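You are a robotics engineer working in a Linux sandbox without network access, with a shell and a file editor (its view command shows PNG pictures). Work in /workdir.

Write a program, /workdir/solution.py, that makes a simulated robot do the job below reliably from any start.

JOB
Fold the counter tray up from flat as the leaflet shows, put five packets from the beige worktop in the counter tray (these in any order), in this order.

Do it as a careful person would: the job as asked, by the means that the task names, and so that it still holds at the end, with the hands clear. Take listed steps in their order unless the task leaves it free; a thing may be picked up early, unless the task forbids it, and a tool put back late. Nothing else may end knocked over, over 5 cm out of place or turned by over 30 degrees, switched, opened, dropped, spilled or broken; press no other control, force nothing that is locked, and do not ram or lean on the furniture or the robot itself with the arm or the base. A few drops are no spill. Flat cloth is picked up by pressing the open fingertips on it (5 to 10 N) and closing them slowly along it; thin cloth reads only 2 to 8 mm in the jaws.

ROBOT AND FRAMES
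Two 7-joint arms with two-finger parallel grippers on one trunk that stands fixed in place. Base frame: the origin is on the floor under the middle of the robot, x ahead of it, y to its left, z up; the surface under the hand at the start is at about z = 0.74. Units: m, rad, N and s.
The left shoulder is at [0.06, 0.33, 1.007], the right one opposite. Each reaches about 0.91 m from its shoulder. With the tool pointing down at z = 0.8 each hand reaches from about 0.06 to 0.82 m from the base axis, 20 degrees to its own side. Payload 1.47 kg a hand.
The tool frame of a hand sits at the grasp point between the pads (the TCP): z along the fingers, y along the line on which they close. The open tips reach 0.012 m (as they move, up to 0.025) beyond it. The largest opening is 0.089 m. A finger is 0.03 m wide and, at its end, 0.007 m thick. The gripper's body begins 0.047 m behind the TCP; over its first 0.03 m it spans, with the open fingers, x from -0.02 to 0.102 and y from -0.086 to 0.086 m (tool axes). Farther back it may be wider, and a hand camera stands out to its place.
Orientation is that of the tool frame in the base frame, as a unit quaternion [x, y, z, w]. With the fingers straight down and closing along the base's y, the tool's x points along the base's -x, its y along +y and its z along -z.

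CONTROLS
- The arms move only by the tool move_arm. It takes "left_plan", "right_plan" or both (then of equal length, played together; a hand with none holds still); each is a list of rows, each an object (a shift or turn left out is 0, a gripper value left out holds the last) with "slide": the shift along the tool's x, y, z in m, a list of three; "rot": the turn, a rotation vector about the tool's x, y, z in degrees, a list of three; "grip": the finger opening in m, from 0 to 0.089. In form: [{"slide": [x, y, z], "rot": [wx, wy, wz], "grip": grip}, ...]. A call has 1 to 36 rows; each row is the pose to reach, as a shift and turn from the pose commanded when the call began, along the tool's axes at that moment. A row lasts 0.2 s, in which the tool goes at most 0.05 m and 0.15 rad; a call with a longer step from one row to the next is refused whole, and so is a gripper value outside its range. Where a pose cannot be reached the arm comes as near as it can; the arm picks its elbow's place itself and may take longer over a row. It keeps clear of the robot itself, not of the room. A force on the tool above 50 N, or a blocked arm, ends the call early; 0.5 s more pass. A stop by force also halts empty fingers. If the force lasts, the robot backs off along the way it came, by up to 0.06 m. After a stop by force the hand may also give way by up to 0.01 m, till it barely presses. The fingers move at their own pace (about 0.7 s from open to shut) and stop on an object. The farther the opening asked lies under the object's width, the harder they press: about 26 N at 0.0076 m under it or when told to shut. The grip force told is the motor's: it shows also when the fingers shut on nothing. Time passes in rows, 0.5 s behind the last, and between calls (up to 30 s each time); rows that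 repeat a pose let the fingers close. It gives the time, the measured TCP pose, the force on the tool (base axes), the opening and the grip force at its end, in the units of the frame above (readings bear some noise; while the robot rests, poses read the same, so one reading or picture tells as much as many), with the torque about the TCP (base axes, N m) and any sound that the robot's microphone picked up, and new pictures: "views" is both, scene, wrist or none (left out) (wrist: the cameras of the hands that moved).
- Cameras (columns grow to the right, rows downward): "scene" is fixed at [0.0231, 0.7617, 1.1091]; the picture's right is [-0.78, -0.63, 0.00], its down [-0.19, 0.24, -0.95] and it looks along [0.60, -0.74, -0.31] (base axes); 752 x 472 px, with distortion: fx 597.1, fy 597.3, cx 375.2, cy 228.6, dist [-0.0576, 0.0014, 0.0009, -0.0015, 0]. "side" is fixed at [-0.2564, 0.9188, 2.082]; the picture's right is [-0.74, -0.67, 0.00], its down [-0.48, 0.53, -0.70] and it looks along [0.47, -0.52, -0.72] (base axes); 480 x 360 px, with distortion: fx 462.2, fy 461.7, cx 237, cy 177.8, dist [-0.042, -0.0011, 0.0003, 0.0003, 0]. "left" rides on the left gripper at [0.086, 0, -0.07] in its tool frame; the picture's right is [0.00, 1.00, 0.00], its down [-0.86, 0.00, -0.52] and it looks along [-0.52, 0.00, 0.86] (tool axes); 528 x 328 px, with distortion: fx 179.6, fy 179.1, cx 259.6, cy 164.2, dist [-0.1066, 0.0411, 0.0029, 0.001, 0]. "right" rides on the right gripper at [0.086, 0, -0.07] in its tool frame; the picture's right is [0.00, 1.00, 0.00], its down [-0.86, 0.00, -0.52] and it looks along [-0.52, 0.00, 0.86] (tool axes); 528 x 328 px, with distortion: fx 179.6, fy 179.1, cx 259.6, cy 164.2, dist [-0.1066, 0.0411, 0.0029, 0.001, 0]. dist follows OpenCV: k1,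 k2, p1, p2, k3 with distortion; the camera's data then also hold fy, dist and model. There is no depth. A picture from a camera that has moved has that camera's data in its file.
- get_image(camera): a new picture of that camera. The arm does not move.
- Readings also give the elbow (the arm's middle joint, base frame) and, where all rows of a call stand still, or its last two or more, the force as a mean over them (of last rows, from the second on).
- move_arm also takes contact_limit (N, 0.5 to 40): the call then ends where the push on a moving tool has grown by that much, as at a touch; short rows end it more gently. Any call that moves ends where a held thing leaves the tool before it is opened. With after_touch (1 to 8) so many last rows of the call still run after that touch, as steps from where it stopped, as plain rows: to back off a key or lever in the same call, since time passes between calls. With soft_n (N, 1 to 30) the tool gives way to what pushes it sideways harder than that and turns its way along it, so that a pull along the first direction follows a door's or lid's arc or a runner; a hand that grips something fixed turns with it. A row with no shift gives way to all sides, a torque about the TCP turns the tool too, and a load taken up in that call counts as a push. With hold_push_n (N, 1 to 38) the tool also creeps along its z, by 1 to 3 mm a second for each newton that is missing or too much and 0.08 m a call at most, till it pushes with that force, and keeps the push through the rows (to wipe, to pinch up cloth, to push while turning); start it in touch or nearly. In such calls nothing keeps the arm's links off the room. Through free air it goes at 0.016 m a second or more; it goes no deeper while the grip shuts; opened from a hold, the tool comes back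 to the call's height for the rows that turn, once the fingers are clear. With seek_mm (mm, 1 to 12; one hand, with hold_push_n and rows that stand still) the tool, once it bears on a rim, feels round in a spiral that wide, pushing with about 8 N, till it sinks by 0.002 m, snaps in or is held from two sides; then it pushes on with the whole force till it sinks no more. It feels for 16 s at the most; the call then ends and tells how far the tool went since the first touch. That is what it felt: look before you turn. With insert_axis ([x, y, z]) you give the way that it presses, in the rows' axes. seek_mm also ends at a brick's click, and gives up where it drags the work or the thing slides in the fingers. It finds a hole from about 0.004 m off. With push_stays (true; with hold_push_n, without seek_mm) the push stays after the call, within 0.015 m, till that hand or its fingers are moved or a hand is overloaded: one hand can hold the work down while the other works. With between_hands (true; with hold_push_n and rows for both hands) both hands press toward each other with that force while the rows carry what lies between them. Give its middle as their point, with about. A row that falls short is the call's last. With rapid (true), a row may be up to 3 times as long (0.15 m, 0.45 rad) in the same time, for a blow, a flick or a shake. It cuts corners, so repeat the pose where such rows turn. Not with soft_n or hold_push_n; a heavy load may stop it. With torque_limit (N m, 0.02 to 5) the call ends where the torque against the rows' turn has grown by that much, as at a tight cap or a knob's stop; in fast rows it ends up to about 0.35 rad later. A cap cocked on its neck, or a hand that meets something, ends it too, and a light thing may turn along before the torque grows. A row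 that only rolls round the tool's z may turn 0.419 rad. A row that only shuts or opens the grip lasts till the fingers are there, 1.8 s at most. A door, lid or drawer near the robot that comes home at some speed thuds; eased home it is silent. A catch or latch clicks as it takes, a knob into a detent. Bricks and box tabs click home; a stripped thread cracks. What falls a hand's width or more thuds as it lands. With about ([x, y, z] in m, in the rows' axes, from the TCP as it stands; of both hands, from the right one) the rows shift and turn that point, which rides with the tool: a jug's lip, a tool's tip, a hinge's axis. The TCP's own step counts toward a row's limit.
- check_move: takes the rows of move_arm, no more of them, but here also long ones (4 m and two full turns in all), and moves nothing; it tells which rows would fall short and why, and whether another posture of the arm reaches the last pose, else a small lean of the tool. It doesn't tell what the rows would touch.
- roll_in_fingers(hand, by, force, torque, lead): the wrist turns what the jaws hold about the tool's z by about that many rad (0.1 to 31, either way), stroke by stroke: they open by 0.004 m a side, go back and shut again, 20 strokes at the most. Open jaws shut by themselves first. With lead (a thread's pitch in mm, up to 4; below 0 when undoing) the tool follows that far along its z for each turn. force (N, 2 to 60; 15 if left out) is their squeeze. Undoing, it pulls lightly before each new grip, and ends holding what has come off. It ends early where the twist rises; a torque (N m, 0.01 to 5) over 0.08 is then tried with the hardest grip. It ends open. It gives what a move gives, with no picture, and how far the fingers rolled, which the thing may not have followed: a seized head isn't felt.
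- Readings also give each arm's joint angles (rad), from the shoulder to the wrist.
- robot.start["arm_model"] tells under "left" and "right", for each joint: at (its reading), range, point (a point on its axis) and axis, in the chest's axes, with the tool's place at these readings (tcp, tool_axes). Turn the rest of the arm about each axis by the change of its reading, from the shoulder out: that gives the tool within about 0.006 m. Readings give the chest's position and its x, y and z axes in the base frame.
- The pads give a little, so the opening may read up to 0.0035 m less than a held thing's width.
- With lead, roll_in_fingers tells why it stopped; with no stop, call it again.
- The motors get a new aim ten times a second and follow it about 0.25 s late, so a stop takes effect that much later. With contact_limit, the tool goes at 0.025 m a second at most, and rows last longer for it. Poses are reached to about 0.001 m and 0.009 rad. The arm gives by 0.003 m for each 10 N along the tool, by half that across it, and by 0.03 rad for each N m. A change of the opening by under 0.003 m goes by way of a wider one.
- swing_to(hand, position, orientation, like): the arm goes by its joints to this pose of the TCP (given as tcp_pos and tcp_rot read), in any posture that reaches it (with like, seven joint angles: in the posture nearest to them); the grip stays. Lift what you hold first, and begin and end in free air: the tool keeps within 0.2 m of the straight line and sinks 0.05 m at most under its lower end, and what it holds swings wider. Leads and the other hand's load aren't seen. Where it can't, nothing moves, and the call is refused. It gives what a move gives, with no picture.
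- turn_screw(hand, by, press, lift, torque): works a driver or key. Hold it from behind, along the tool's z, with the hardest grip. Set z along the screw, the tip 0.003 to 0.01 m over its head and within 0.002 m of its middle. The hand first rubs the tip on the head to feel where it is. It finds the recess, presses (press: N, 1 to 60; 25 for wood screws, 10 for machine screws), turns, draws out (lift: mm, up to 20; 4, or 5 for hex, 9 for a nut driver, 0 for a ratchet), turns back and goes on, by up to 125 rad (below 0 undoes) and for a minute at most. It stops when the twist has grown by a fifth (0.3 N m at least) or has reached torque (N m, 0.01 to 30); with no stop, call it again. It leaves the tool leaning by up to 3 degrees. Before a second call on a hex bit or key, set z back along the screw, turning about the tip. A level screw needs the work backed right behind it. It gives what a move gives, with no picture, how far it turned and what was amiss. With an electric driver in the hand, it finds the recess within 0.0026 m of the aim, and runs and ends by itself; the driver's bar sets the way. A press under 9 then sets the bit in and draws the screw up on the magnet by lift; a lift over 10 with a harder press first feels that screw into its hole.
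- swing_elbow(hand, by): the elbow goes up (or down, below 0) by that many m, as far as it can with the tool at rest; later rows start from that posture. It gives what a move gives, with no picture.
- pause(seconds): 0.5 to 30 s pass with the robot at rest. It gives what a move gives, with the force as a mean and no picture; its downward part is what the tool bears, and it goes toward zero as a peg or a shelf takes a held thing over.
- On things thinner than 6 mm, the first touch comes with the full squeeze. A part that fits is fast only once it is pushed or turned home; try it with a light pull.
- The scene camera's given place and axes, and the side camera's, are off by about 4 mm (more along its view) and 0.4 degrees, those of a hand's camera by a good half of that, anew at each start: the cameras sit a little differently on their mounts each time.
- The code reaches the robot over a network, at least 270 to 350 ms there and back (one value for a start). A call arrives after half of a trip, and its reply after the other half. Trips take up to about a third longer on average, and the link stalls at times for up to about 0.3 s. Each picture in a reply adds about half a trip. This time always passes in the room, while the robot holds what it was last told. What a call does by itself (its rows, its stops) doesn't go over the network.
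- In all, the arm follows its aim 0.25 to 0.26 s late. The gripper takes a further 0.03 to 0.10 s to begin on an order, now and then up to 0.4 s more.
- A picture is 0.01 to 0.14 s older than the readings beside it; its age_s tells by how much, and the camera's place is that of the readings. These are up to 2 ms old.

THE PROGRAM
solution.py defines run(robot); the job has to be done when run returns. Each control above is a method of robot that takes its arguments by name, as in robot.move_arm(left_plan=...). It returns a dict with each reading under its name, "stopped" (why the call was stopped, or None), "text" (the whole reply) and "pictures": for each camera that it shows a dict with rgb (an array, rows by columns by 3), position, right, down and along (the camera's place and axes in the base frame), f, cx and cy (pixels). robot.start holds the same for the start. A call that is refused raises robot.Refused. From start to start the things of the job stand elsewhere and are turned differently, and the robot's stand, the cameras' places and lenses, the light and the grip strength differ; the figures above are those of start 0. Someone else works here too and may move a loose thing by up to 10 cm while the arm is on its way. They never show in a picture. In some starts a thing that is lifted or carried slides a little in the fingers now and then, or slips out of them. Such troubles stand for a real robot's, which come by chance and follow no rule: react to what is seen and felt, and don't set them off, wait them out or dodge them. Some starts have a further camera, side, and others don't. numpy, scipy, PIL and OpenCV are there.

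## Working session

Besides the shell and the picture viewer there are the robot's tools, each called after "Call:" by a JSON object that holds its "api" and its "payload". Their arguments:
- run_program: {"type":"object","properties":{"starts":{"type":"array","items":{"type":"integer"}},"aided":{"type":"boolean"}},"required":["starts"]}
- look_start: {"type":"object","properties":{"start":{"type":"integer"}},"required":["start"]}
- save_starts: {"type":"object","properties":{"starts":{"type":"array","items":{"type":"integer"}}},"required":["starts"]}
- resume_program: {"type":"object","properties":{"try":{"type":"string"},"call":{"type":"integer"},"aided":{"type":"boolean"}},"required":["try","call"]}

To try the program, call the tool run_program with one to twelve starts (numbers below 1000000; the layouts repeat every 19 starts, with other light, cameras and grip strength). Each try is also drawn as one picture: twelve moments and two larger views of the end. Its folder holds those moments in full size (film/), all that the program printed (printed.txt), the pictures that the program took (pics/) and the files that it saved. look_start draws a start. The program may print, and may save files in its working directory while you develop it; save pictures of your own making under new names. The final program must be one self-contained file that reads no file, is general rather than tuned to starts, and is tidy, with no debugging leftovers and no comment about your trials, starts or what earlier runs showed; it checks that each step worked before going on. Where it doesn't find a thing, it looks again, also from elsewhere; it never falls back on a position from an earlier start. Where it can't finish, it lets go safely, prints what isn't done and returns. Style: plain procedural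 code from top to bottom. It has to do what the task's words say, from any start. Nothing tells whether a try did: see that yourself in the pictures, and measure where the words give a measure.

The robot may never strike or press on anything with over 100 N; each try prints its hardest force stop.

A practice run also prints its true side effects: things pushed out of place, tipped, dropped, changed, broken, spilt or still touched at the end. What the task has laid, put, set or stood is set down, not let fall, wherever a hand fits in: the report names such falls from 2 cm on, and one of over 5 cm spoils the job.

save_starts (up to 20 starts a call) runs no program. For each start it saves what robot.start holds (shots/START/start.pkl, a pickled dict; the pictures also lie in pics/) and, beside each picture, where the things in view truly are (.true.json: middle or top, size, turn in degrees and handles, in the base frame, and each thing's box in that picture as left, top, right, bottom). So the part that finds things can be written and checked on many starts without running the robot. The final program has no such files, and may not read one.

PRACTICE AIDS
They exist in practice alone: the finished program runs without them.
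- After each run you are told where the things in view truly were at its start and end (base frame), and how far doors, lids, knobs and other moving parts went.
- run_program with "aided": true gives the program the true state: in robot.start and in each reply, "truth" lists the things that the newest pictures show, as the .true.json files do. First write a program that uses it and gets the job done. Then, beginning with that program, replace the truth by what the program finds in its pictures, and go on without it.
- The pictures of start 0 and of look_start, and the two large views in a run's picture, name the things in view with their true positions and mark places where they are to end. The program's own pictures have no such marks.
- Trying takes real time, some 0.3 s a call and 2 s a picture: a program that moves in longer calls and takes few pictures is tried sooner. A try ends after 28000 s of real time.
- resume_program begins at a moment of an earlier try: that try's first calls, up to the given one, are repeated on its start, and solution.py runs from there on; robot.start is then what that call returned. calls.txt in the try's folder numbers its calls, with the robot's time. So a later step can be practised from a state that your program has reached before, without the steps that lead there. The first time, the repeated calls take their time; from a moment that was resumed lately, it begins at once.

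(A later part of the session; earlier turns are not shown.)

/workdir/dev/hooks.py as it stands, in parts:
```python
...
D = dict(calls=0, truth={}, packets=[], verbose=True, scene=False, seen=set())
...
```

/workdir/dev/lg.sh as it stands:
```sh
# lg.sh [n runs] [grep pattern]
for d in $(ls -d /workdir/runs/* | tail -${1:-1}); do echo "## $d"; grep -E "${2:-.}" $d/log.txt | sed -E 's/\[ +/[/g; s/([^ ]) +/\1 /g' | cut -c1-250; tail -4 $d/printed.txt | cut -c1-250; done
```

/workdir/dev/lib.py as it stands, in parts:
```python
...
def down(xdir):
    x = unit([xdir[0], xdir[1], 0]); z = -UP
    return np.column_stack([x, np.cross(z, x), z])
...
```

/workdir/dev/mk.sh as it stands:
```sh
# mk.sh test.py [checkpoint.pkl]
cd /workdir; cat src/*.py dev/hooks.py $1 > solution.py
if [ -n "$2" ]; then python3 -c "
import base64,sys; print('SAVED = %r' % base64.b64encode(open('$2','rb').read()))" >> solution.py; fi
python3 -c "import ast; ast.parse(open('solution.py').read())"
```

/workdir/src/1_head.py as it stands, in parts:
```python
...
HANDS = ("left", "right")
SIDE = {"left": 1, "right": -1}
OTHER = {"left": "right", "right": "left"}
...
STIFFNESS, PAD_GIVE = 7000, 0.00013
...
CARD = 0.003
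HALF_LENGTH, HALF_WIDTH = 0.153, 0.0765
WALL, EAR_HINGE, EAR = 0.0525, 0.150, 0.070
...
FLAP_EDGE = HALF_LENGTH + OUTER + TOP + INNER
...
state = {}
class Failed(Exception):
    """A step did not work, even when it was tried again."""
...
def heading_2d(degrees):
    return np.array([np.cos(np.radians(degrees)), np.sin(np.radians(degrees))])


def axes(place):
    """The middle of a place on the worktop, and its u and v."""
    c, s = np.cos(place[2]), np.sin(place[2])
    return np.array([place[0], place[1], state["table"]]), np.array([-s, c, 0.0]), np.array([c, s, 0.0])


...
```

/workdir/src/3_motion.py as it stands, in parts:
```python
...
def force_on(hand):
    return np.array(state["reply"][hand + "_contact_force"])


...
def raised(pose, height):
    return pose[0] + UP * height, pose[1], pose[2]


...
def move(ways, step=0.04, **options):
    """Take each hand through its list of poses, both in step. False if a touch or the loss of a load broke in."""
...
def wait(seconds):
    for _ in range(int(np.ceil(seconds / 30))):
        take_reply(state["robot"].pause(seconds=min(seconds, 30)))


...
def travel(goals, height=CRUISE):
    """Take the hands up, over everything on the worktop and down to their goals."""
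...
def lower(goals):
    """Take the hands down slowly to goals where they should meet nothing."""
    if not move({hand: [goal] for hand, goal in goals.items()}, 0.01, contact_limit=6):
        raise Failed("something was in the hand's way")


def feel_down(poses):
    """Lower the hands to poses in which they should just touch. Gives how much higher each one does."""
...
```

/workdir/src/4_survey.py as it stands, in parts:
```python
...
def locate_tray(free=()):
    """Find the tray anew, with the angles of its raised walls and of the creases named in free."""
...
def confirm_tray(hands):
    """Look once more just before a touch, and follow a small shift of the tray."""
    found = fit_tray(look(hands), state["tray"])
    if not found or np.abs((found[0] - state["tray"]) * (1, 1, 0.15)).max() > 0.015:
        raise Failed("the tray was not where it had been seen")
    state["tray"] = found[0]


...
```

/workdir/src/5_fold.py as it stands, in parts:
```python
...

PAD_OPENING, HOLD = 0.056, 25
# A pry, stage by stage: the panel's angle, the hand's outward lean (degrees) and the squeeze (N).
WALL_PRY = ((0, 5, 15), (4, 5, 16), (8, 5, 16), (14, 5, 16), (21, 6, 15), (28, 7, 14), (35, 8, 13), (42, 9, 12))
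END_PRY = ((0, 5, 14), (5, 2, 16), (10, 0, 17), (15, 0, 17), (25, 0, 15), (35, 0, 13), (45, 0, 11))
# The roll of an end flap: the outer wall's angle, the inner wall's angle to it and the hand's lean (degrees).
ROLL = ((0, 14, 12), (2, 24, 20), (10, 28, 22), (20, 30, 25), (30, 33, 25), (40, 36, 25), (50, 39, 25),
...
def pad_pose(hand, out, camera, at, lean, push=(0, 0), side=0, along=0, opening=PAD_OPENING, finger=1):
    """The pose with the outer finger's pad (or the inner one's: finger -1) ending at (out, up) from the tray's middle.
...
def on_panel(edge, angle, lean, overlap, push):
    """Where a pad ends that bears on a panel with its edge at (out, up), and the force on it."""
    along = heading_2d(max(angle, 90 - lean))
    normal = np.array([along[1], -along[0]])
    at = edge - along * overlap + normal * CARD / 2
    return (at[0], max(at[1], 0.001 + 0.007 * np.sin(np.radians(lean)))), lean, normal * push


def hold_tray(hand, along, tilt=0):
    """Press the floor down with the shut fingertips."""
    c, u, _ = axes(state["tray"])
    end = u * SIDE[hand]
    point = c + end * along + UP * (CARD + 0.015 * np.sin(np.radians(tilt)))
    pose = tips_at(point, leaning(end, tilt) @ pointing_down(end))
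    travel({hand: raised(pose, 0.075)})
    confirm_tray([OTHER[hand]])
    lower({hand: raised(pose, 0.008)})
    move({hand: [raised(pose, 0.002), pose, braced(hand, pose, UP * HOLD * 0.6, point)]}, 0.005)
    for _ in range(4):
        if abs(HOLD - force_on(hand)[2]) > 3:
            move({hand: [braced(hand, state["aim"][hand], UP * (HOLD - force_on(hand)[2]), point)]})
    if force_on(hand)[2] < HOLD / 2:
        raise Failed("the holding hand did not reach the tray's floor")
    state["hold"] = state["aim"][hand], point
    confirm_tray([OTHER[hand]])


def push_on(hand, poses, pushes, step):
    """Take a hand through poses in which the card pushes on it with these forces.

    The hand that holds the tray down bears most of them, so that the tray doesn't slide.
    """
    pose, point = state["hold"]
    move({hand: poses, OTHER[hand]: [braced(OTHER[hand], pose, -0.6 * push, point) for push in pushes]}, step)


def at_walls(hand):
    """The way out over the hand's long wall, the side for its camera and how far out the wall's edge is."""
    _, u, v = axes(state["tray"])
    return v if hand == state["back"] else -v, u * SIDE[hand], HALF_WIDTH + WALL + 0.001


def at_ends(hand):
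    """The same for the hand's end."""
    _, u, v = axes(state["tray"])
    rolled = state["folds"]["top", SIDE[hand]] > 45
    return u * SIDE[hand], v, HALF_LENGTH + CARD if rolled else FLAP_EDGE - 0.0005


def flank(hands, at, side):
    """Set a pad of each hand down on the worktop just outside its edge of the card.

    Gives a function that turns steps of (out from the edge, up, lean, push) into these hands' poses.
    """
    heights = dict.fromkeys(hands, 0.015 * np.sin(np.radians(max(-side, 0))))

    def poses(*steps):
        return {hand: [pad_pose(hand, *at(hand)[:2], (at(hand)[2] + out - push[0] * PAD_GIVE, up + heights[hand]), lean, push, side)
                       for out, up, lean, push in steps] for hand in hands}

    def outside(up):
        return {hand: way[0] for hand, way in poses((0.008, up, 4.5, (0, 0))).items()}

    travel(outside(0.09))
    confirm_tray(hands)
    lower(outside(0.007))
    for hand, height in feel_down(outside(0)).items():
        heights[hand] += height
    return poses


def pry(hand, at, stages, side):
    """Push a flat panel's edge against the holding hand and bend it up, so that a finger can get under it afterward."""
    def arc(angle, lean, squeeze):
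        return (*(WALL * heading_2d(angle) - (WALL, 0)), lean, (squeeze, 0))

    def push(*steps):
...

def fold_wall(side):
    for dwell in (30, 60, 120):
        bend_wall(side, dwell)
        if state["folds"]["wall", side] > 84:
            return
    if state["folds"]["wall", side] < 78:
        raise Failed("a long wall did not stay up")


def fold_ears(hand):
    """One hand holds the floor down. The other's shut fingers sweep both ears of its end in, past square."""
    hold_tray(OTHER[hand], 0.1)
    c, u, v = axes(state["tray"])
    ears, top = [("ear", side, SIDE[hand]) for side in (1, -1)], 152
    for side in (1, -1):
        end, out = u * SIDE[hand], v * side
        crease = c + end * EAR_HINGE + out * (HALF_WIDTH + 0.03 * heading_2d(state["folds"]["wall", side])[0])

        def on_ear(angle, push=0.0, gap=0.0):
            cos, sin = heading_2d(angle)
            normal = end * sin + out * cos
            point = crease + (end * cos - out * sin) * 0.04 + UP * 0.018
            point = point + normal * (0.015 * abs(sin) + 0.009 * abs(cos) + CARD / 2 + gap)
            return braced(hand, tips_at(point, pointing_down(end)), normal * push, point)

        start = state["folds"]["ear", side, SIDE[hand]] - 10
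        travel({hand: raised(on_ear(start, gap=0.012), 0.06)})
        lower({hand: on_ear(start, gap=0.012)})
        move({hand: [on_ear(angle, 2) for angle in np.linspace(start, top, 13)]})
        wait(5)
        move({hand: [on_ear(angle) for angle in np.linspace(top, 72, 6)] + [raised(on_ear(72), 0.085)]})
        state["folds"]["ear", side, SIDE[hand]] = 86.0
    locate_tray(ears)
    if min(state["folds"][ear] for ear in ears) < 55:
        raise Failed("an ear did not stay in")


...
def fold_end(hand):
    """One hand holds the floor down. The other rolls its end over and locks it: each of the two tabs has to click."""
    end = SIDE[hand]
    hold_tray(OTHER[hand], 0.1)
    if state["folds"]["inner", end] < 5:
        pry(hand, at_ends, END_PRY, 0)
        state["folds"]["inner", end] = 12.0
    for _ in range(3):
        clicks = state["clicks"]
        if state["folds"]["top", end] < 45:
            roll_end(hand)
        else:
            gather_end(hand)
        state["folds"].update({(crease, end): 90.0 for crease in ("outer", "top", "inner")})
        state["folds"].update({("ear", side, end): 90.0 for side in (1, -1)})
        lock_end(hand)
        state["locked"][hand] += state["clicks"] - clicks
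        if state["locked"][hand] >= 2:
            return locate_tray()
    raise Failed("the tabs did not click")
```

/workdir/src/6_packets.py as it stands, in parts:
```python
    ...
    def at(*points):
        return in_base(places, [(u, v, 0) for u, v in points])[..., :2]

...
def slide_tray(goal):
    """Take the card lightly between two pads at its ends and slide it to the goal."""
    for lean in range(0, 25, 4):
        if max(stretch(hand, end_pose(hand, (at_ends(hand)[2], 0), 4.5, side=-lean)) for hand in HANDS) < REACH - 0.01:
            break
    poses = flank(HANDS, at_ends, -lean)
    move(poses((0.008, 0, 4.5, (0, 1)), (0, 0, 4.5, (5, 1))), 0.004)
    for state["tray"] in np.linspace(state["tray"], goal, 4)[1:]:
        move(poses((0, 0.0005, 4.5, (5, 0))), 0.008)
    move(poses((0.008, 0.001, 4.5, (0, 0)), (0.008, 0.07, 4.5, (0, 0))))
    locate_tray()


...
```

```bash
cd /workdir; for s in 0 1 2 3 4; do d=$(ls -d runs/06[34]_start$s | tail -1); echo $d; grep -E "pry:|felt|inner1=|wall-1=1|wall-1=4|wall-1=2" $d/log.txt | sed -E 's/\[ +/[/g; s/([^ ]) +/\1 /g; s/np.float64//g' | cut -c1-200 | head -9; done
```

```text
runs/063_start0
  felt {'l': (-0.9), 'r': (-2.3)}
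  felt {'l': (0.7), 'r': (-0.8)}
   65 pry:6 l e[1.4 -12.2 -7.2] f[1 -18 0] g59.7/9 | r e[-4.2 18.9 11.8] f[0 21 8] g59.2/12 
   66 pry:7 l e[1.8 -9.4 -3.1] f[3 -17 5] g59.7/9 | r e[-6.6 16.4 5.4] f[-4 17 2] g58.4/10 
   67 pry:8 l e[-0.1 0.2 0.2] f[0 -1 1] g55.9/0 | r e[-0. -0.8 0.7] f[0 -1 0] g55.6/0 
  located 70 [513 50 -19] err [-0.2 -0. -0.4] share 0.93 sd [0.4 0.3 0.1] wall-1=16 wall1=11 || W 10 15 | L E 0 0 F 0 0 -0 | R E 0 0 F 0 0 -0
  located 90 [510 50 -20] err [0.4 -0.6 -0.2] share 0.94 sd [0.3 0.3 0.1] ear1-1=-40 ear11=-39 wall-1=18 wall1=94 || W 94 15 | L E -38 0 F 0 0 -0 | R E -38 0 F 0 -0 -0
  felt {'l': (-1.0), 'r': (-1.0)}
   164 pry:6 l e[11.2 0.6 3.6] f[13 1 5] g58.8/8 | r e[-7.1 -0.9 -2.3] f[-12 1 0] g58.3/6 
runs/064_start1
  felt {'l': (-2.6), 'r': (-2.3)}
  felt {'r': (0.4), 'l': (-1.0)}
   91 pry:6 l e[-1.7 -11.2 -7.5] f[1 -20 0] g59.9/11 | r e[-6. 19.2 11.9] f[-1 21 8] g60.1/12 
   92 pry:7 l e[-0.6 -6. -0.6] f[3 -17 5] g59.9/10 | r e[-8.7 15.6 5.7] f[-4 18 2] g59.2/10 
   93 pry:8 l e[-1.3 2.4 1.4] f[1 -1 0] g56.3/0 | r e[-1.3 0.8 0.6] f[0 0 0] g55.5/0 
  located 96 [577 -99 -22] err [1.1 -0.1 0.1] share 0.90 sd [0.3 0.3 0.1] wall-1=15 wall1=10 || W 13 16 | L E 0 0 F 0 0 0 | R E 0 0 F 0 0 0
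  located 119 [570 -95 -24] err [1.1 -0.6 -0.1] share 0.95 sd [0.3 0.3 0.1] ear1-1=-39 ear11=-38 wall-1=16 wall1=94 || W 94 16 | L E -38 0 F 1 -0 -0 | R E -38 0 F 0 -0 0
  felt {'l': (0.7), 'r': (-0.6)}
  felt {'r': (-1.0), 'l': (-2.3)}
runs/064_start2
  felt {'l': (-1.0), 'r': (-2.2)}
  felt {'r': (0.7), 'l': (0.4)}
   69 pry:6 l e[4.6 16.3 12.3] f[0 20 9] g60.6/12 | r e[0.9 -13.4 -4.8] f[-1 -21 -1] g59.9/10 
   70 pry:7 l e[7. 14. 5.8] f[4 18 4] g59.2/10 | r e[-1.7 -8.5 -1.4] f[-5 -18 7] g59.9/10 
   71 pry:8 l e[-0.4 -2. 0.1] f[0 0 0] g55.4/0 | r e[-1.6 -0.3 0.5] f[0 0 0] g56.3/0 
  located 75 [518 9 8] err [0.1 0.3 0.4] share 0.86 sd [0.4 0.3 0.1] wall-1=17 wall1=9 || W 11 16 | L E 0 0 F 0 -0 0 | R E 0 0 F 0 0 -0
  located 96 [515 9 10] err [0.9 -0.2 -0.4] share 0.94 sd [0.3 0.3 0.1] ear1-1=-40 ear11=-39 wall-1=18 wall1=94 || W 94 16 | L E -38 0 F 0 -0 0 | R E -38 -0 F 0 0 -0
  felt {'r': (0.5), 'l': (-0.8)}
   177 pry:6 l e[5.6 -0.1 -0.8] f[12 0 1] g58.0/6 | r e[-12.3 -1. 0.6] f[-14 0 3] g58.6/7 
runs/064_start3
  felt {'r': (-0.9), 'l': (-1.0)}
  felt {'r': (0.4), 'l': (0.6)}
   63 pry:6 l e[-1.6 -11. -5.4] f[2 -18 0] g59.6/9 | r e[-4.6 19.6 11.2] f[-1 21 8] g59.9/12 
   64 pry:7 l e[-1.9 -8.8 -1.6] f[3 -19 8] g60.6/11 | r e[-8.2 17.8 4.2] f[-4 20 1] g59.9/11 
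   65 pry:8 l e[-0.2 -0.2 0.4] f[0 1 0] g56.3/0 | r e[-0.5 1.4 -0.2] f[0 0 -1] g55.8/0 
  located 68 [534 20 -22] err [1. -0.2 0.3] share 0.90 sd [0.4 0.3 0.1] wall-1=18 wall1=-1 || W 1 18 | L E -0 0 F 0 0 -0 | R E -0 0 F 0 0 0
  located 74 [534 20 -22] err [0.9 -0. 0.2] share 0.89 sd [0.3 0.3 0.1] wall-1=17 wall1=-1 || W 1 18 | L E -0 0 F 0 0 -0 | R E -0 0 F 0 0 0
  located 89 [534 20 -22] err [0.8 -0.2 0.2] share 0.93 sd [0.3 0.3 0.1] wall-1=17 wall1=-1 || W 1 18 | L E -0 0 F 0 0 -0 | R E -0 0 F 0 0 0
  felt {'l': (0.8), 'r': (-1.0)}
runs/064_start4
  felt {'r': (-0.9), 'l': (-2.5)}
  felt {'r': (0.4), 'l': (-0.8)}
   66 pry:6 l e[-1.7 -9.6 -4.4] f[1 -21 2] g59.6/10 | r e[-4.4 19.5 11.5] f[0 21 7] g60.3/12 
   67 pry:7 l e[-0.4 -7.8 -1.8] f[4 -16 6] g59.6/10 | r e[-6.7 15.2 5.9] f[-3 18 2] g59.5/10 
   68 pry:8 l e[-1.2 -0.5 0. ] f[0 0 0] g56.0/0 | r e[-0.6 -0.6 -1. ] f[0 0 0] g56.1/0 
  located 71 [545 -20 -19] err [1.1 0.2 0. ] share 0.78 sd [0.4 0.3 0.1] wall-1=19 wall1=11 || W 12 14 | L E 0 0 F 0 0 -0 | R E 0 0 F 0 0 -0
  located 93 [543 -19 -20] err [1.6 -0.2 0.3] share 0.83 sd [0.3 0.3 0.1] ear1-1=-39 ear11=-40 wall-1=20 wall1=94 || W 94 14 | L E -38 0 F 0 0 -0 | R E -38 0 F 0 0 -0
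  located 110 [553 -24 -23] err [0.9 1. -0.2] share 0.84 sd [0.3 0.3 0.1] wall-1=19 wall1=93 || W 94 17 | L E -38 -0 F 0 -0 -0 | R E -38 -0 F 0 -0 -0
  located 125 [553 -24 -23] err [1.1 0.6 -0.2] share 0.82 sd [0.3 0.3 0.1] wall-1=23 wall1=94 || W 94 17 | L E -38 -0 F 0 -0 -0 | R E -38 -0 F 0 -0 -0
```

```bash
cd /workdir; python3 - <<'EOF'
s = open('src/5_fold.py').read()
s = s.replace('PAD_OPENING, HOLD = 0.056, 25', 'PAD_OPENING, HOLD = 0.056, 14')
a = s.index('# A pry, stage'); b = s.index('# The roll of an end flap')
s = s[:a] + '''# A pry, stage by stage: the panel's angle, the hand's added lean (degrees) and the squeeze (N).
WALL_PRY = ((0, -2, 20), (4, -5, 25), (8, -7, 28), (14, -7, 28), (21, -6, 26), (28, -4, 23), (35, 0, 20), (42, 4, 17))
END_PRY = ((0, 0, 14), (5, -3, 16), (10, -5, 17), (15, -5, 17), (25, -5, 15), (35, -5, 13), (45, -5, 11))
''' + s[b:]
a = s.index('def at_walls('); b = s.index('def fold_wall(')
s = s[:a] + '''def at_walls(hand):
    """The way out over the hand's long wall, the side for its camera, how far out its pad meets the card, and its lean."""
    _, u, v = axes(state["tray"])
    side = 1 if hand == state["back"] else -1
    edge, lean = (CARD / 2, 18) if state["folds"]["wall", side] > 60 else (WALL + 0.001, 4.5)
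    return v * side, u * SIDE[hand], HALF_WIDTH + edge, lean


def at_ends(hand):
    """The same for the hand's end."""
    _, u, v = axes(state["tray"])
    rolled = state["folds"]["top", SIDE[hand]] > 45
    return u * SIDE[hand], v, HALF_LENGTH + CARD if rolled else FLAP_EDGE - 0.0005, 4.5


def flank(at, side):
    """Set a pad down on the worktop just outside each of two opposite edges of the card.

    Gives a function for a hand's pose with its pad that far out and up from the edge, under that push and leaning more.
    """
    heights = dict.fromkeys(HANDS, 0.015 * np.sin(np.radians(max(-side, 0))))

    def pose(hand, out=0, up=0, push=(0, 0), more=0):
        way, camera, edge, lean = at(hand)
        return pad_pose(hand, way, camera, (edge + out - push[0] * PAD_GIVE, up + heights[hand]), lean + more, push, side)

    travel({hand: pose(hand, 0.008, 0.09) for hand in HANDS})
    confirm_tray(HANDS)
    lower({hand: pose(hand, 0.008, 0.007) for hand in HANDS})
    for hand, height in feel_down({hand: pose(hand, 0.008) for hand in HANDS}).items():
        heights[hand] += height
    return pose


def pry(hand, at, stages, side):
    """Squeeze the card between two pads and raise one. The flat panel there buckles up, and a finger can get under it."""
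    def arc(angle, lean, squeeze):
        rising = pose(hand, *(WALL * heading_2d(angle) - (WALL, 0)), (squeeze, 0.1 * angle if angle else 4), lean)
        return rising, pose(OTHER[hand], push=(min(squeeze, stages[0][2] + 3), 5))

    def play(rows, step):
        move(dict(zip((hand, OTHER[hand]), map(list, zip(*rows)))), step)

    pose = flank(at, side)
    move({either: [pose(either, 0.008, 0, (0, 3)), pose(either, 0, 0, (2, 3))] for either in HANDS}, 0.004)
    play([arc(*stages[0])], 0.004)
    for stage in stages[1:]:
        play([arc(*stage)], 0.04)
    lifted = force_on(hand) @ at(hand)[0] > 3
    play([arc(33, 0, 6), arc(18, 0, 0)], 0.04)
    move({either: [pose(either, 0.011, 0.014), pose(either, 0.011, 0.07)] for either in HANDS})
    if not lifted:
        raise Failed("an edge of the card stayed flat")


def bend_wall(hand, side, dwell):
    """One hand holds the floor down. The other bends a long wall over well past upright, as card springs back."""
    def on_wall(angle, push, gap=0.0):
        edge = (HALF_WIDTH + gap, CARD / 2) + WALL * heading_2d(angle)
        overlap = np.interp(angle, (20, 60, 80, 110), (0.011, 0.016, 0.016, 0.011))
        tilt = np.interp(angle, (25, 90), (4, 16))
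        return pad_pose(hand, *at_walls(hand)[:2], *on_panel(edge, angle, 14, overlap, push), tilt, 0.012)

    def sweep(angles, pushes, step):
        push_on(hand, [on_wall(angle, push) for angle, push in zip(angles, pushes)], [at_walls(hand)[0] * min(push, 9) for push in pushes], step)

    start, top = state["folds"]["wall", side], 148
    hold_tray(OTHER[hand], 0.022, 26)
    travel({hand: raised(on_wall(start, 0, 0.008), 0.06)})
    lower({hand: raised(on_wall(start, 0, 0.008), 0.004)})
    move({hand: [on_wall(start, 0, 0.008)]}, 0.004)
    angles = np.linspace(start, top, 24)
    sweep(angles, np.interp(angles, (start, start + 10, 50, 130, top), (1, 5, 8, 8, 12)), 0.005)
    for push in range(14, 30, 2):
        if np.linalg.norm(force_on(hand)) < 18:
            move({hand: [on_wall(top, push)]})
    wait(dwell)
    sweep(np.linspace(top, 78, 7)[1:], np.r_[3, np.zeros(5)], 0.04)
    move({hand: [raised(on_wall(78, 0, 0.005), 0.06)]})
    state["folds"].update({("wall", side): 90.0, ("ear", side, 1): -15.0, ("ear", side, -1): -15.0})
    locate_tray([("ear", side, 1), ("ear", side, -1)])


''' + s[b:]
s = s.replace('''def fold_wall(side):
    for dwell in (30, 60, 120):
        bend_wall(side, dwell)''', '''def fold_wall(side):
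    hand = state["back"] if side == 1 else OTHER[state["back"]]
    if state["folds"]["wall", side] < 8:
        pry(hand, at_walls, WALL_PRY, 6)
        state["folds"]["wall", side] = 14.0
        locate_tray()
    for dwell in (30, 60, 120):
        bend_wall(hand, side, dwell)''')
s = s.replace('''    hold_tray(OTHER[hand], 0.1)
    if state["folds"]["inner", end] < 5:
        pry(hand, at_ends, END_PRY, 0)
        state["folds"]["inner", end] = 12.0
''', '''    if state["folds"]["inner", end] < 5:
        pry(hand, at_ends, END_PRY, 0)
        state["folds"]["inner", end] = 12.0
        locate_tray()
    hold_tray(OTHER[hand], 0.1)
''')
s = s.replace('-0.6 * push', '-0.8 * push').replace('abs(HOLD - force_on(hand)[2]) > 3', 'abs(HOLD - force_on(hand)[2]) > 2')
open('src/5_fold.py', 'w').write(s)
s = open('src/6_packets.py').read()
s = s.replace('''    poses = flank(HANDS, at_ends, -lean)
    move(poses((0.008, 0, 4.5, (0, 1)), (0, 0, 4.5, (5, 1))), 0.004)
    for state["tray"] in np.linspace(state["tray"], goal, 4)[1:]:
        move(poses((0, 0.0005, 4.5, (5, 0))), 0.008)
    move(poses((0.008, 0.001, 4.5, (0, 0)), (0.008, 0.07, 4.5, (0, 0))))
''', '''    pose = flank(at_ends, -lean)
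    move({hand: [pose(hand, 0.008, 0, (0, 1)), pose(hand, 0, 0, (5, 1))] for hand in HANDS}, 0.004)
    for state["tray"] in np.linspace(state["tray"], goal, 4)[1:]:
        move({hand: [pose(hand, 0, 0.0005, (5, 0))] for hand in HANDS}, 0.008)
    move({hand: [pose(hand, 0.008, 0.001), pose(hand, 0.008, 0.07)] for hand in HANDS})
''')
open('src/6_packets.py', 'w').write(s)
EOF
cat > dev/t.py <<'EOF'
D['stop_after'] = 4; D['scene'] = True
EOF
sh dev/mk.sh dev/t.py runs/073_start3/cp_54.pkl
```

```text
(no output)
```

Call:
{"api": "resume_program", "payload": {"try": "073_start3", "call": 54, "aided": true}}

```text
start 3: the program ran to its end; ended at 339 s after 192 calls; force stops 0; side effects: none; picture: runs/076_start3/film.png
truly, at the start (base frame, m): counter tray middle [0.597, 0.04, 0.741], turned -113.0 degrees; packet middle [0.455, 0.416, 0.76], turned -97.0 degrees; counter tray inside top [0.6, 0.039, 0.743], turned -113.0 degrees; packet middle [0.553, 0.356, 0.76], turned -106.0 degrees; packet middle [0.565, -0.295, 0.76], turned -85.0 degrees; packet middle [0.472, -0.268, 0.76], turned -111.0 degrees; packet middle [0.695, 0.38, 0.76], turned -88.0 degrees; counter tray left front ear middle [0.574, 0.25, 0.741], turned to 0.0 degrees (shut 90.0, open 0.0); counter tray left inner wall middle [0.689, 0.261, 0.741], turned to 0.0 degrees (shut 90.0, open 0.0); counter tray left wall top middle [0.677, 0.234, 0.741], turned to 0.0 degrees (shut 90.0, open 0.0); counter tray left outer wall middle [0.666, 0.206, 0.741], turned to 0.0 degrees (shut 90.0, open 0.0); counter tray right front ear middle [0.432, -0.091, 0.741], turned to 0.0 degrees (shut 90.0, open 0.0); counter tray front wall middle [0.501, 0.08, 0.741], turned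 to 0.0 degrees (shut 90.0, open 0.0); counter tray right outer wall middle [0.527, -0.126, 0.741], turned to 0.0 degrees (shut 90.0, open 0.0); counter tray right wall top middle [0.516, -0.153, 0.741], turned to 0.0 degrees (shut 90.0, open 0.0); counter tray right inner wall middle [0.505, -0.181, 0.741], turned to 0.0 degrees (shut 90.0, open 0.0)
truly, at the end (base frame, m): counter tray middle [0.548, -0.005, 0.742], turned -112.0 degrees; packet middle [0.566, -0.323, 0.76], turned -86.0 degrees; counter tray inside top [0.552, -0.007, 0.743], turned -112.0 degrees; packet middle [0.432, -0.373, 0.76], turned -109.0 degrees; packet middle [0.455, 0.416, 0.76], turned -97.0 degrees; packet middle [0.695, 0.38, 0.76], turned -88.0 degrees; packet middle [0.553, 0.356, 0.76], turned -106.0 degrees; counter tray back wall middle [0.644, -0.044, 0.742], turned to 1.2 degrees (shut 90.0, open 0.0); counter tray front wall middle [0.453, 0.033, 0.742], turned to 0.9 degrees (shut 90.0, open 0.0); counter tray left back ear middle [0.712, 0.128, 0.742], turned to 0.1 degrees (shut 90.0, open 0.0); counter tray left front ear middle [0.523, 0.204, 0.742], turned to 0.1 degrees (shut 90.0, open 0.0); counter tray right front ear middle [0.385, -0.138, 0.742], turned to 0.0 degrees (shut 90.0, open 0.0); counter tray right back ear middle [0.574, -0.214, 0.742], turned to 0.1 degrees (shut 90.0, open 0.0); counter tray left outer wall middle [0.616, 0.162, 0.741], turned to -0.0 degrees (shut 90.0, open 0.0); counter tray right outer wall middle [0.481, -0.172, 0.741], turned to -0.0 degrees (shut 90.0, open 0.0); leaflet middle [0.898, 0.009, 0.873], turned -93.0 degrees
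truly, parts that move: counter tray left front ear turns from 90 (shut) to 0 (open) degrees: 0 at the start, 0 to 0.1 on the way, 0.1 at the end; counter tray left inner wall turns from 90 (shut) to 0 (open) degrees: 0 at the start, 0 to 0 on the way, 0 at the end; counter tray left wall top turns from 90 (shut) to 0 (open) degrees: 0 at the start, 0 to 0.1 on the way, 0.1 at the end; counter tray left outer wall turns from 90 (shut) to 0 (open) degrees: 0 at the start, 0 to 0.5 on the way, -0 at the end; counter tray right front ear turns from 90 (shut) to 0 (open) degrees: 0 at the start, 0 to 0 on the way, 0 at the end; counter tray front wall turns from 90 (shut) to 0 (open) degrees: 0 at the start, 0 to 1.3 on the way, 0.9 at the end; counter tray right outer wall turns from 90 (shut) to 0 (open) degrees: 0 at the start, 0 to 0.4 on the way, -0 at the end; counter tray right wall top turns from 90 (shut) to 0 (open) degrees: 0 at the start, -0.1 to 0.1 on the way, 0.1 at the end
Stopped: an edge of the card stayed flat. Not done: fold the far wall up; fold the near wall up; bring the ends within reach; fold the left ears in; fold the right ears in; roll the left end over and lock it; roll the right end over and lock it; put five packets in the tray.
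```

```bash
cd /workdir; sh dev/lg.sh 1 | sed -E 's/ \| L E.*//; s/np.float64//g' | cut -c1-150 | head -70
```

```text
## /workdir/runs/076_start3
  confirmed err [0.7 -1.1 0.4] share 0.99 sd [0.5 1.2 0.1]
   60 lower:2 l e[-1.9 -0.6 -0.1] f[-1 0 -1] g56.3/0 | r e[-0.8 1.6 -0.5] f[0 0 1] g56.2/0 W 0 0
  felt {'l': (0.4), 'r': (0.5)}
   65 pry:10 l e[-1.9 -2. 1.1] f[1 -4 6] g57.0/2 | r e[-0.8 3.6 4.5] f[0 2 5] g57.4/2 W 0 0
   67 play:1 l e[-1.5 -8.9 -3.7] f[2 -13 1] g59.0/7 | r e[-3.7 16.8 11.3] f[-3 17 8] g59.0/10 W -0 0
   69 play:1 l e[-1.7 -11.3 -5. ] f[1 -19 0] g59.4/10 | r e[-6.2 18.7 8.5] f[-2 20 6] g58.8/12 W 2 0
   71 play:1 l e[-1.6 -12.5 -5.3] f[2 -22 2] g60.2/11 | r e[-6.7 20. 8.4] f[-2 22 4] g58.8/12 W 5 -0
   73 play:1 l e[-1.5 -13. -5.4] f[2 -22 3] g60.5/11 | r e[-7.4 20. 5.3] f[-2 21 0] g57.9/11 W 5 1
      STOP 74 stopped in row 1 (right hand): the held thing left the tool; the commanded pose is now the measured one
   76 play:1 l e[0. -0.6 0.3] f[1 -1 0] g56.7/0 | r e[0.8 0.6 1.3] f[0 0 0] g56.3/0 W -0 1
   78 play:1 l e[0.1 -0.1 0.1] f[0 0 0] g56.7/0 | r e[0.6 -0.5 0.3] f[0 0 0] g56.3/0 W -0 1
   80 play:1 l e[0.2 -0.6 -0. ] f[0 0 -1] g55.9/0 | r e[1. 0.9 0.6] f[0 -1 -1] g56.3/0 W -0 1
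   82 play:1 l e[0.5 0.3 0.2] f[-1 0 -1] g56.4/0 | r e[0.7 0.4 0.3] f[0 0 1] g56.3/0 W -0 1
   84 play:1 l e[-0.3 0.3 1.3] f[1 1 4] g56.4/0 | r e[0.5 -0. 1.2] f[0 -1 0] g56.3/0 W -0 1
   86 pry:16 l e[-0.8 0.1 0.1] f[1 0 0] g56.4/0 | r e[0.1 1.8 2.8] f[1 0 0] g56.3/0 W -0 1
FAILED 86 an edge of the card stayed flat [('fold_wall', 821), ('pry', 787)] W -0 1
   now W -0 1
   89 let_go:13 l e[0.6 0.3 -0.4] f[0 -1 0] g56.0/0 W -0 1
   91 let_go:13 r e[0.3 -0.6 -0.8] f[-1 1 0] g56.3/0 W -0 1
  located 95 [546 13 -22] err [-0.3 -0.8 0.2] share 1.00 sd [0.3 0.3 0.1] wall-1=0 wall1=0 || W -0 1
  stock 0 [567 -322 5] [447 -341 -19] [552 354 -15] [452 414 -4] [698 378 2]
  working place [546 13 -22] right
  located 111 [546 13 -22] err [-0. -0.8 0.2] share 0.98 sd [0.3 0.3 0.1] wall-1=0 wall1=0 || W -0 1
  confirmed err [-0.1 -0.7 0.3] share 0.99 sd [0.5 1.2 0.1]
   116 lower:2 l e[-1.5 -1.5 1.5] f[1 0 0] g56.1/0 | r e[0.4 -1.3 -1.3] f[-1 1 0] g56.3/0 W -0 1
  felt {'r': (2.0), 'l': (-0.9)}
   122 pry:10 l e[-1.9 -2.1 2.6] f[0 -4 6] g57.3/3 | r e[-0.2 3.1 3. ] f[0 3 4] g56.8/2 W -0 1
   124 play:1 l e[-1.1 -9.2 -2.3] f[1 -14 0] g58.9/7 | r e[-3.9 16.7 9.8] f[-2 16 10] g57.9/8 W -0 1
   126 play:1 l e[-1.1 -12.1 -3.4] f[3 -19 3] g59.0/10 | r e[-6.1 18.2 6.4] f[-2 19 4] g58.8/11 W 2 1
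   128 play:1 l e[-1.3 -12.7 -3.3] f[3 -19 3] g59.0/11 | r e[-6.9 20.2 6.3] f[-2 23 4] g59.3/12 W 4 1
   130 play:1 l e[-1.3 -13.6 -3.6] f[2 -22 2] g59.5/11 | r e[-8.7 19.6 3.3] f[-2 23 0] g58.6/11 W 4 1
      STOP 131 stopped in row 1 (right hand): the held thing left the tool; the commanded pose is now the measured one
   133 play:1 l e[-0.5 -0. -0.6] f[0 -1 -1] g55.5/0 | r e[1.4 -2.1 -1.7] f[1 0 0] g55.6/0 W 1 1
   135 play:1 l e[-0.5 0.3 -0.8] f[0 1 0] g55.5/0 | r e[0.9 -2.5 -1.1] f[0 0 0] g55.6/0 W 1 1
   137 play:1 l e[-1. -0.3 0. ] f[0 0 2] g55.5/0 | r e[0.7 -2.7 -1.5] f[0 0 0] g55.6/0 W 1 1
   139 play:1 l e[-0.7 -0.7 -0.2] f[0 0 0] g55.5/0 | r e[-0.2 -0.2 1.2] f[0 -1 0] g55.6/0 W 1 1
   141 play:1 l e[-0.8 1.2 2.5] f[0 1 3] g56.1/0 | r e[-0. 0.4 1.2] f[0 0 1] g55.6/0 W 1 0
   143 pry:16 l e[1.6 -0.2 -2.4] f[0 0 1] g55.9/0 | r e[-2.2 0.4 -2. ] f[0 -1 -1] g55.6/0 W 1 0
FAILED 143 an edge of the card stayed flat [('fold_wall', 821), ('pry', 787)] W 1 0
   now W 1 0
   146 let_go:13 l e[-0.8 0.3 0.9] f[0 0 0] g55.9/0 W 1 0
   148 let_go:13 r e[-0.7 -0.9 -0.9] f[0 0 0] g55.6/0 W 1 0
  located 152 [556 7 -23] err [0.7 -0.1 -0.6] share 1.00 sd [0.2 0.2 0.1] wall-1=0 wall1=0 || W 1 0
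  stock 0 [567 -322 4] [447 -341 -20] [556 353 -17] [453 414 -2] [698 378 3]
  working place [540 0 -20] right
   170 lower:2 r e[-0.1 0.1 -0.9] f[0 -1 0] g61.4/0 W 1 0
   172 pick:5 r e[0. 0.3 -0.4] f[-1 1 -1] g36.1/18 W 1 0
      STOP 174 stopped in row 16 (right hand): the force on the tool changed by as much as was asked; the commanded pose now lies on the row's li
   175 set_down:5 r e[0.2 0.1 4.2] f[0 -1 1] g36.1/17 W 1 0
   177 set_down:11 r e[0. 0.1 0. ] f[0 0 1] g46.1/0 W 1 0
   179 set_down:12 r e[0.4 0.4 0.1] f[-1 0 0] g46.1/0 W 1 0
  parked [432 -371 -18]
  located 183 [556 7 -23] err [0.9 0.1 -0.6] share 0.99 sd [0.2 0.2 0.1] wall-1=0 wall1=0 || W 1 0
  confirmed err [0.8 0.6 -0.4] share 1.00 sd [0.2 0.3 0.1]
   188 lower:2 l e[-0.7 -1. -1. ] f[1 -1 0] g55.9/0 | r e[-0.5 -0.3 -1.5] f[-1 -1 0] g55.6/0 W 1 0
  felt {'l': (0.4), 'r': (-0.8)}
   194 slide_tray:6 l e[5.1 -0.7 0.2] f[6 1 3] g56.6/4 | r e[-3.7 -1.8 -0.5] f[-7 -1 4] g57.3/4 W 1 0
   196 slide_tray:8 l e[7.1 -0.7 -0.6] f[7 0 2] g56.6/4 | r e[-2.4 -2.1 -0.8] f[-6 0 2] g56.5/3 W 1 0
   198 slide_tray:8 l e[6.5 -0.3 -0.4] f[6 1 0] g56.6/3 | r e[-2.8 -1.8 -0.6] f[-6 0 2] g56.5/3 W 1 0
   200 slide_tray:8 l e[7. 0. -0.7] f[7 1 2] g56.6/4 | r e[-2.3 -1.1 -0.7] f[-5 0 2] g56.5/3 W 1 0
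   202 slide_tray:9 l e[1.3 -1.3 0.1] f[0 0 1] g55.5/0 | r e[0.9 -1.6 -0.9] f[0 0 0] g55.5/0 W 1 0
  located 205 [541 0 -20] err [1.1 -0.2 -0.1] share 0.99 sd [0.2 0.2 0.1] wall-1=0 wall1=0 || W 1 0
  working place [541 0 -20] right
  located 208 [541 0 -20] err [1. -0.1 -0.1] share 1.00 sd [0.2 0.3 0.1] wall-1=0 wall1=0 || W 1 0
  confirmed err [0.9 -0.1 -0. ] share 0.99 sd [0.5 1.2 0.1]
   214 lower:2 l e[-0.7 -1.2 -1.3] f[0 1 -1] g55.5/0 | r e[-1. 0.3 0.7] f[0 0 1] g55.5/0 W 1 0
  felt {'l': (2.3), 'r': (-1.1)}
   220 pry:10 l e[-1.6 -0.9 -0.6] f[0 -2 3] g56.0/2 | r e[-1.2 4.9 6. ] f[1 3 5] g56.3/2 W 1 0
   222 play:1 l e[-2.3 -7.7 -5. ] f[2 -13 -1] g58.2/7 | r e[-4.5 17.4 13. ] f[0 18 10] g58.7/12 W 0 0
```

```bash
cd /workdir; python3 - <<'EOF'
s = open('src/5_fold.py').read()
s = s.replace('WALL_PRY = ((0, -2, 20), (4, -5, 25), (8, -7, 28), (14, -7, 28), (21, -6, 26), (28, -4, 23), (35, 0, 20), (42, 4, 17))',
 'WALL_PRY = ((0, -2, 24), (3, -5, 31), (7, -7, 36), (13, -7, 35), (20, -6, 32), (28, -4, 27), (35, 0, 23), (42, 4, 19))')
s = s.replace('pose(OTHER[hand], push=(min(squeeze, stages[0][2] + 3), 5))', 'pose(OTHER[hand], push=(squeeze, 6))')
open('src/5_fold.py', 'w').write(s)
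EOF
cat > dev/t.py <<'EOF'
D['stop_after'] = 4; D['scene'] = True
_p2 = persist
def persist(step, arguments, tries): return _p2(step, arguments, 1)
EOF
sh dev/mk.sh dev/t.py runs/073_start3/cp_54.pkl
```

```text
(no output)
```

Call:
{"api": "resume_program", "payload": {"try": "073_start3", "call": 54, "aided": true}}

```text
start 3: the program ran to its end; ended at 137 s after 37 calls; force stops 0; side effects: none; picture: runs/077_start3/film.png
truly, at the start (base frame, m): counter tray middle [0.597, 0.04, 0.741], turned -113.0 degrees; packet middle [0.455, 0.416, 0.76], turned -97.0 degrees; counter tray inside top [0.6, 0.039, 0.743], turned -113.0 degrees; packet middle [0.553, 0.356, 0.76], turned -106.0 degrees; packet middle [0.565, -0.295, 0.76], turned -85.0 degrees; packet middle [0.472, -0.268, 0.76], turned -111.0 degrees; packet middle [0.695, 0.38, 0.76], turned -88.0 degrees; counter tray left front ear middle [0.574, 0.25, 0.741], turned to 0.0 degrees (shut 90.0, open 0.0); counter tray left inner wall middle [0.689, 0.261, 0.741], turned to 0.0 degrees (shut 90.0, open 0.0); counter tray left wall top middle [0.677, 0.234, 0.741], turned to 0.0 degrees (shut 90.0, open 0.0); counter tray left outer wall middle [0.666, 0.206, 0.741], turned to 0.0 degrees (shut 90.0, open 0.0); counter tray right front ear middle [0.432, -0.091, 0.741], turned to 0.0 degrees (shut 90.0, open 0.0); counter tray front wall middle [0.501, 0.08, 0.741], turned to 0.0 degrees (shut 90.0, open 0.0); counter tray right outer wall middle [0.527, -0.126, 0.741], turned to 0.0 degrees (shut 90.0, open 0.0); counter tray right wall top middle [0.516, -0.153, 0.741], turned to 0.0 degrees (shut 90.0, open 0.0); counter tray right inner wall middle [0.505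, -0.181, 0.741], turned to 0.0 degrees (shut 90.0, open 0.0)
truly, at the end (base frame, m): counter tray middle [0.545, 0.015, 0.741], turned -112.0 degrees; packet middle [0.566, -0.323, 0.76], turned -86.0 degrees; counter tray inside top [0.549, 0.013, 0.743], turned -112.0 degrees; packet middle [0.443, -0.341, 0.76], turned -111.0 degrees; packet middle [0.455, 0.416, 0.76], turned -97.0 degrees; packet middle [0.695, 0.38, 0.76], turned -88.0 degrees; packet middle [0.553, 0.356, 0.76], turned -106.0 degrees; counter tray back wall middle [0.64, -0.025, 0.742], turned to 0.0 degrees (shut 90.0, open 0.0); counter tray front wall middle [0.449, 0.054, 0.742], turned to 0.6 degrees (shut 90.0, open 0.0); counter tray right back ear middle [0.569, -0.195, 0.742], turned to 0.0 degrees (shut 90.0, open 0.0); counter tray left front ear middle [0.521, 0.224, 0.742], turned to 0.1 degrees (shut 90.0, open 0.0); counter tray right front ear middle [0.38, -0.117, 0.742], turned to 0.0 degrees (shut 90.0, open 0.0); counter tray left back ear middle [0.709, 0.146, 0.742], turned to 0.2 degrees (shut 90.0, open 0.0); counter tray right outer wall middle [0.476, -0.152, 0.742], turned to 0.0 degrees (shut 90.0, open 0.0); counter tray left outer wall middle [0.614, 0.181, 0.742], turned to 0.1 degrees (shut 90.0, open 0.0); leaflet middle [0.898, 0.009, 0.873], turned -93.0 degrees
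truly, parts that move: counter tray left front ear turns from 90 (shut) to 0 (open) degrees: 0 at the start, 0 to 0.1 on the way, 0.1 at the end; counter tray left inner wall turns from 90 (shut) to 0 (open) degrees: 0 at the start, 0 to 0 on the way, -0 at the end; counter tray left wall top turns from 90 (shut) to 0 (open) degrees: 0 at the start, 0 to 0 on the way, 0 at the end; counter tray left outer wall turns from 90 (shut) to 0 (open) degrees: 0 at the start, 0 to 0.1 on the way, 0.1 at the end; counter tray right front ear turns from 90 (shut) to 0 (open) degrees: 0 at the start, 0 to 0 on the way, 0 at the end; counter tray front wall turns from 90 (shut) to 0 (open) degrees: 0 at the start, 0 to 0.9 on the way, 0.6 at the end; counter tray right outer wall turns from 90 (shut) to 0 (open) degrees: 0 at the start, 0 to 0.1 on the way, 0 at the end; counter tray right wall top turns from 90 (shut) to 0 (open) degrees: 0 at the start, 0 to 0 on the way, 0 at the end
Stopped: an edge of the card stayed flat. Not done: fold the far wall up; fold the near wall up; bring the ends within reach; fold the left ears in; fold the right ears in; roll the left end over and lock it; roll the right end over and lock it; put five packets in the tray.
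```

```bash
cd /workdir; sh dev/lg.sh 1 | grep -v lower: | sed -E 's/ \| L E.*//; s/np.float64//g' | cut -c1-150 | head -60
```

```text
## /workdir/runs/077_start3
  confirmed err [0.7 -1.1 0.4] share 0.99 sd [0.5 1.2 0.1]
  felt {'r': (0.4), 'l': (0.4)}
   65 pry:10 l e[-1.8 -1.7 1.2] f[1 -3 7] g56.5/2 | r e[-0.4 3. 4.1] f[0 3 5] g57.1/2 W 0 0
   67 play:1 l e[-2. -11.5 -5.1] f[2 -18 1] g59.6/10 | r e[-4.3 19.1 12.7] f[-2 20 8] g58.3/13 W -0 0
   69 play:1 l e[-2.1 -15.4 -7.3] f[2 -25 1] g60.7/13 | r e[-7.4 23.5 11. ] f[-1 26 6] g59.0/15 W 2 0
   71 play:1 l e[-1.5 -18.6 -8.5] f[3 -29 0] g61.7/15 | r e[-8. 26.7 11.3] f[-2 32 5] g59.7/16 W 4 1
   73 play:1 l e[-1.8 -18.6 -8.1] f[4 -30 0] g62.0/15 | r e[-9.7 25.9 7.4] f[-3 29 1] g59.2/14 W 5 1
      STOP 74 stopped in row 1 (right hand): the held thing left the tool; the commanded pose is now the measured one
   76 play:1 l e[0.1 -0.3 0.8] f[0 0 1] g56.5/0 | r e[-0.2 0.8 0. ] f[0 1 1] g56.3/1 W 0 1
   78 play:1 l e[0.3 -0. -0.3] f[1 0 0] g56.5/0 | r e[-1.6 0.1 -1.2] f[0 0 1] g56.3/0 W 0 1
   80 play:1 l e[1.2 0.3 -0.2] f[0 0 0] g56.5/0 | r e[-0.6 0.4 -1.4] f[1 0 -1] g56.3/0 W 0 1
   82 play:1 l e[0.9 0.4 0.3] f[0 0 1] g56.5/0 | r e[-1. 0.2 -1.4] f[0 0 0] g56.3/0 W 0 1
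   84 play:1 l e[0.1 1.2 1.7] f[0 0 4] g57.0/1 | r e[-1.4 0.5 -0.4] f[-1 0 -1] g56.3/0 W 0 1
   86 pry:16 l e[0.3 0.7 0.9] f[0 0 0] g56.5/0 | r e[-1.5 2.6 0.5] f[0 0 0] g56.3/0 W 0 1
FAILED 86 an edge of the card stayed flat [('fold_wall', 821), ('pry', 787)] W 0 1
   now W 0 1
   89 let_go:13 l e[1.5 -0.2 -0.1] f[1 0 1] g56.5/0 W 0 1
   91 let_go:13 r e[0.5 -1.4 -0.4] f[-1 1 0] g56.3/0 W 0 1
Stopped: an edge of the card stayed flat. Not done: fold the far wall up; fold the near wall up; bring the ends within reach; fold the left ears in; f
```

```bash
cd /workdir; grep -E "play" runs/077_start3/log.txt | head -5 | sed -E 's/.*(W .*)/\1/'; ls runs/077_start3/pics | head -20; python3 - <<'EOF'
from PIL import Image
import glob
fs = sorted(glob.glob('/workdir/runs/077_start3/pics/*scene.png'))[2:6]
print(fs)
ims = [Image.open(f).crop((250, 170, 560, 340)).resize((775, 425), Image.LANCZOS) for f in fs]
W = Image.new('RGB', (1550, 850))
for i, im in enumerate(ims): W.paste(im, (775 * (i % 2), 425 * (i // 2)))
W.save('/workdir/tmp/v.png')
EOF
```

```text
W -0 0 | L E 0 0 F 0 0 -0 | R E 0 0 F 0 0 0
W 2 0 | L E 0 0 F 0 0 -0 | R E 0 0 F 0 0 0
W 4 1 | L E 0 0 F 0 0 -0 | R E 0 0 F 0 0 0
W 5 1 | L E 0 0 F 0 0 -0 | R E 0 0 F 0 0 0
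W 0 1 | L E 0 0 F 0 0 -0 | R E 0 0 F 0 0 0
071_right.json
071_right.png
074_left.json
074_left.png
075_right.json
075_right.png
078_scene.json
078_scene.png
083_scene.json
083_scene.png
085_scene.json
085_scene.png
087_scene.json
087_scene.png
089_scene.json
089_scene.png
091_scene.json
091_scene.png
094_scene.json
094_scene.png
['/workdir/runs/077_start3/pics/085_scene.png', '/workdir/runs/077_start3/pics/087_scene.png', '/workdir/runs/077_start3/pics/089_scene.png', '/workdir/runs/077_start3/pics/091_scene.png']
```

View /workdir/tmp/v.png

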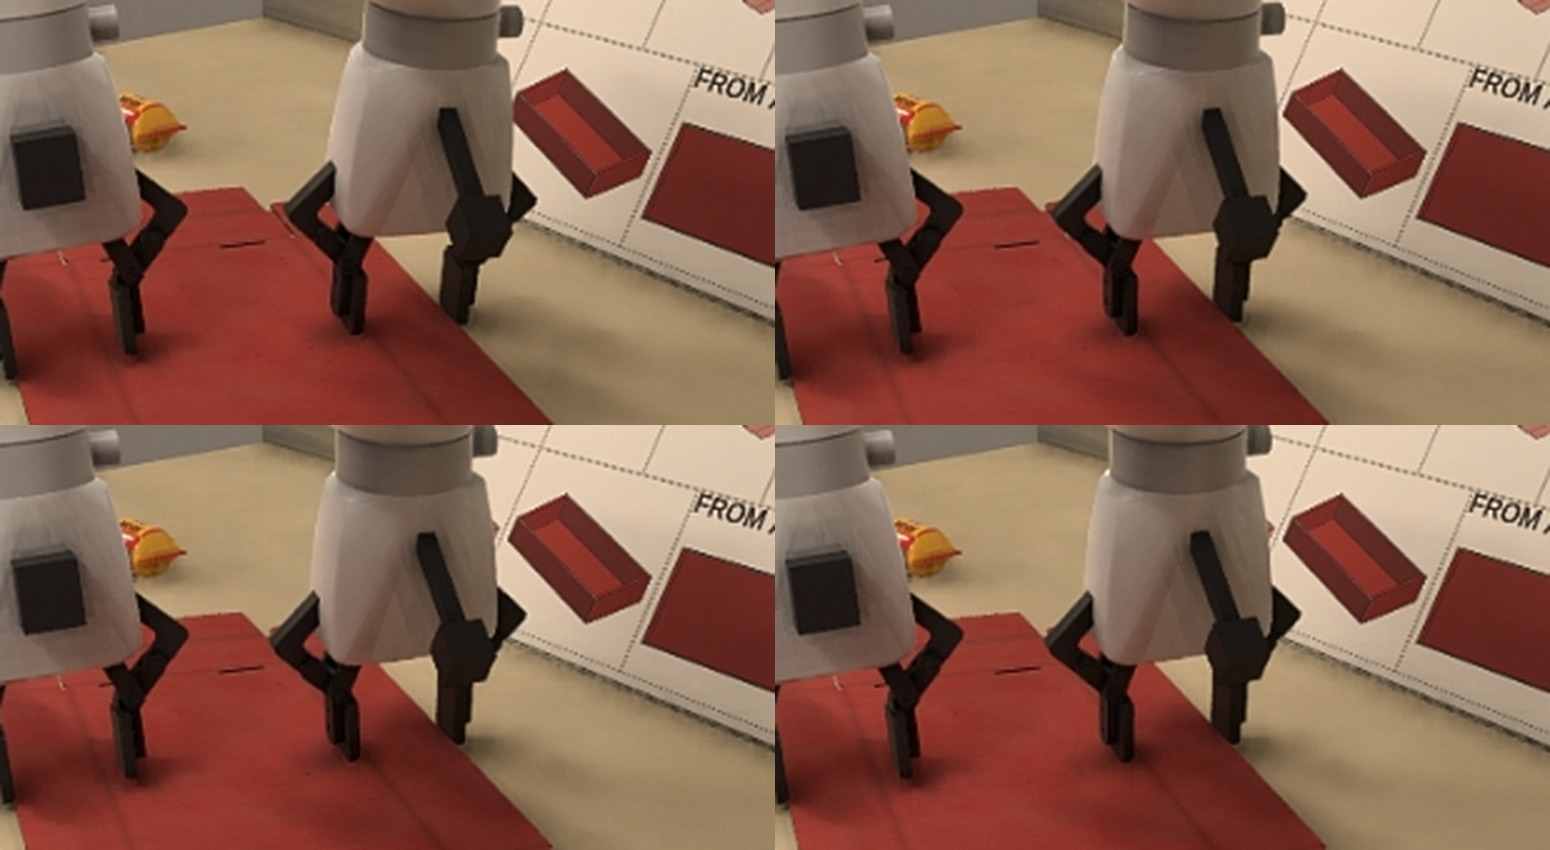

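```bash
cd /workdir; python3 - <<'EOF'
import re
s = open('src/5_fold.py').read()
s = re.sub(r'WALL_PRY = .*', 'WALL_PRY = ((0, -2, 22), (4, -5, 28), (8, -9, 30), (14, -14, 30), (21, -18, 29), (28, -14, 26), (35, -6, 23), (42, 4, 19))', s)
open('src/5_fold.py', 'w').write(s)
EOF
sh dev/mk.sh dev/t.py runs/073_start3/cp_54.pkl
```

```text
(no output)
```

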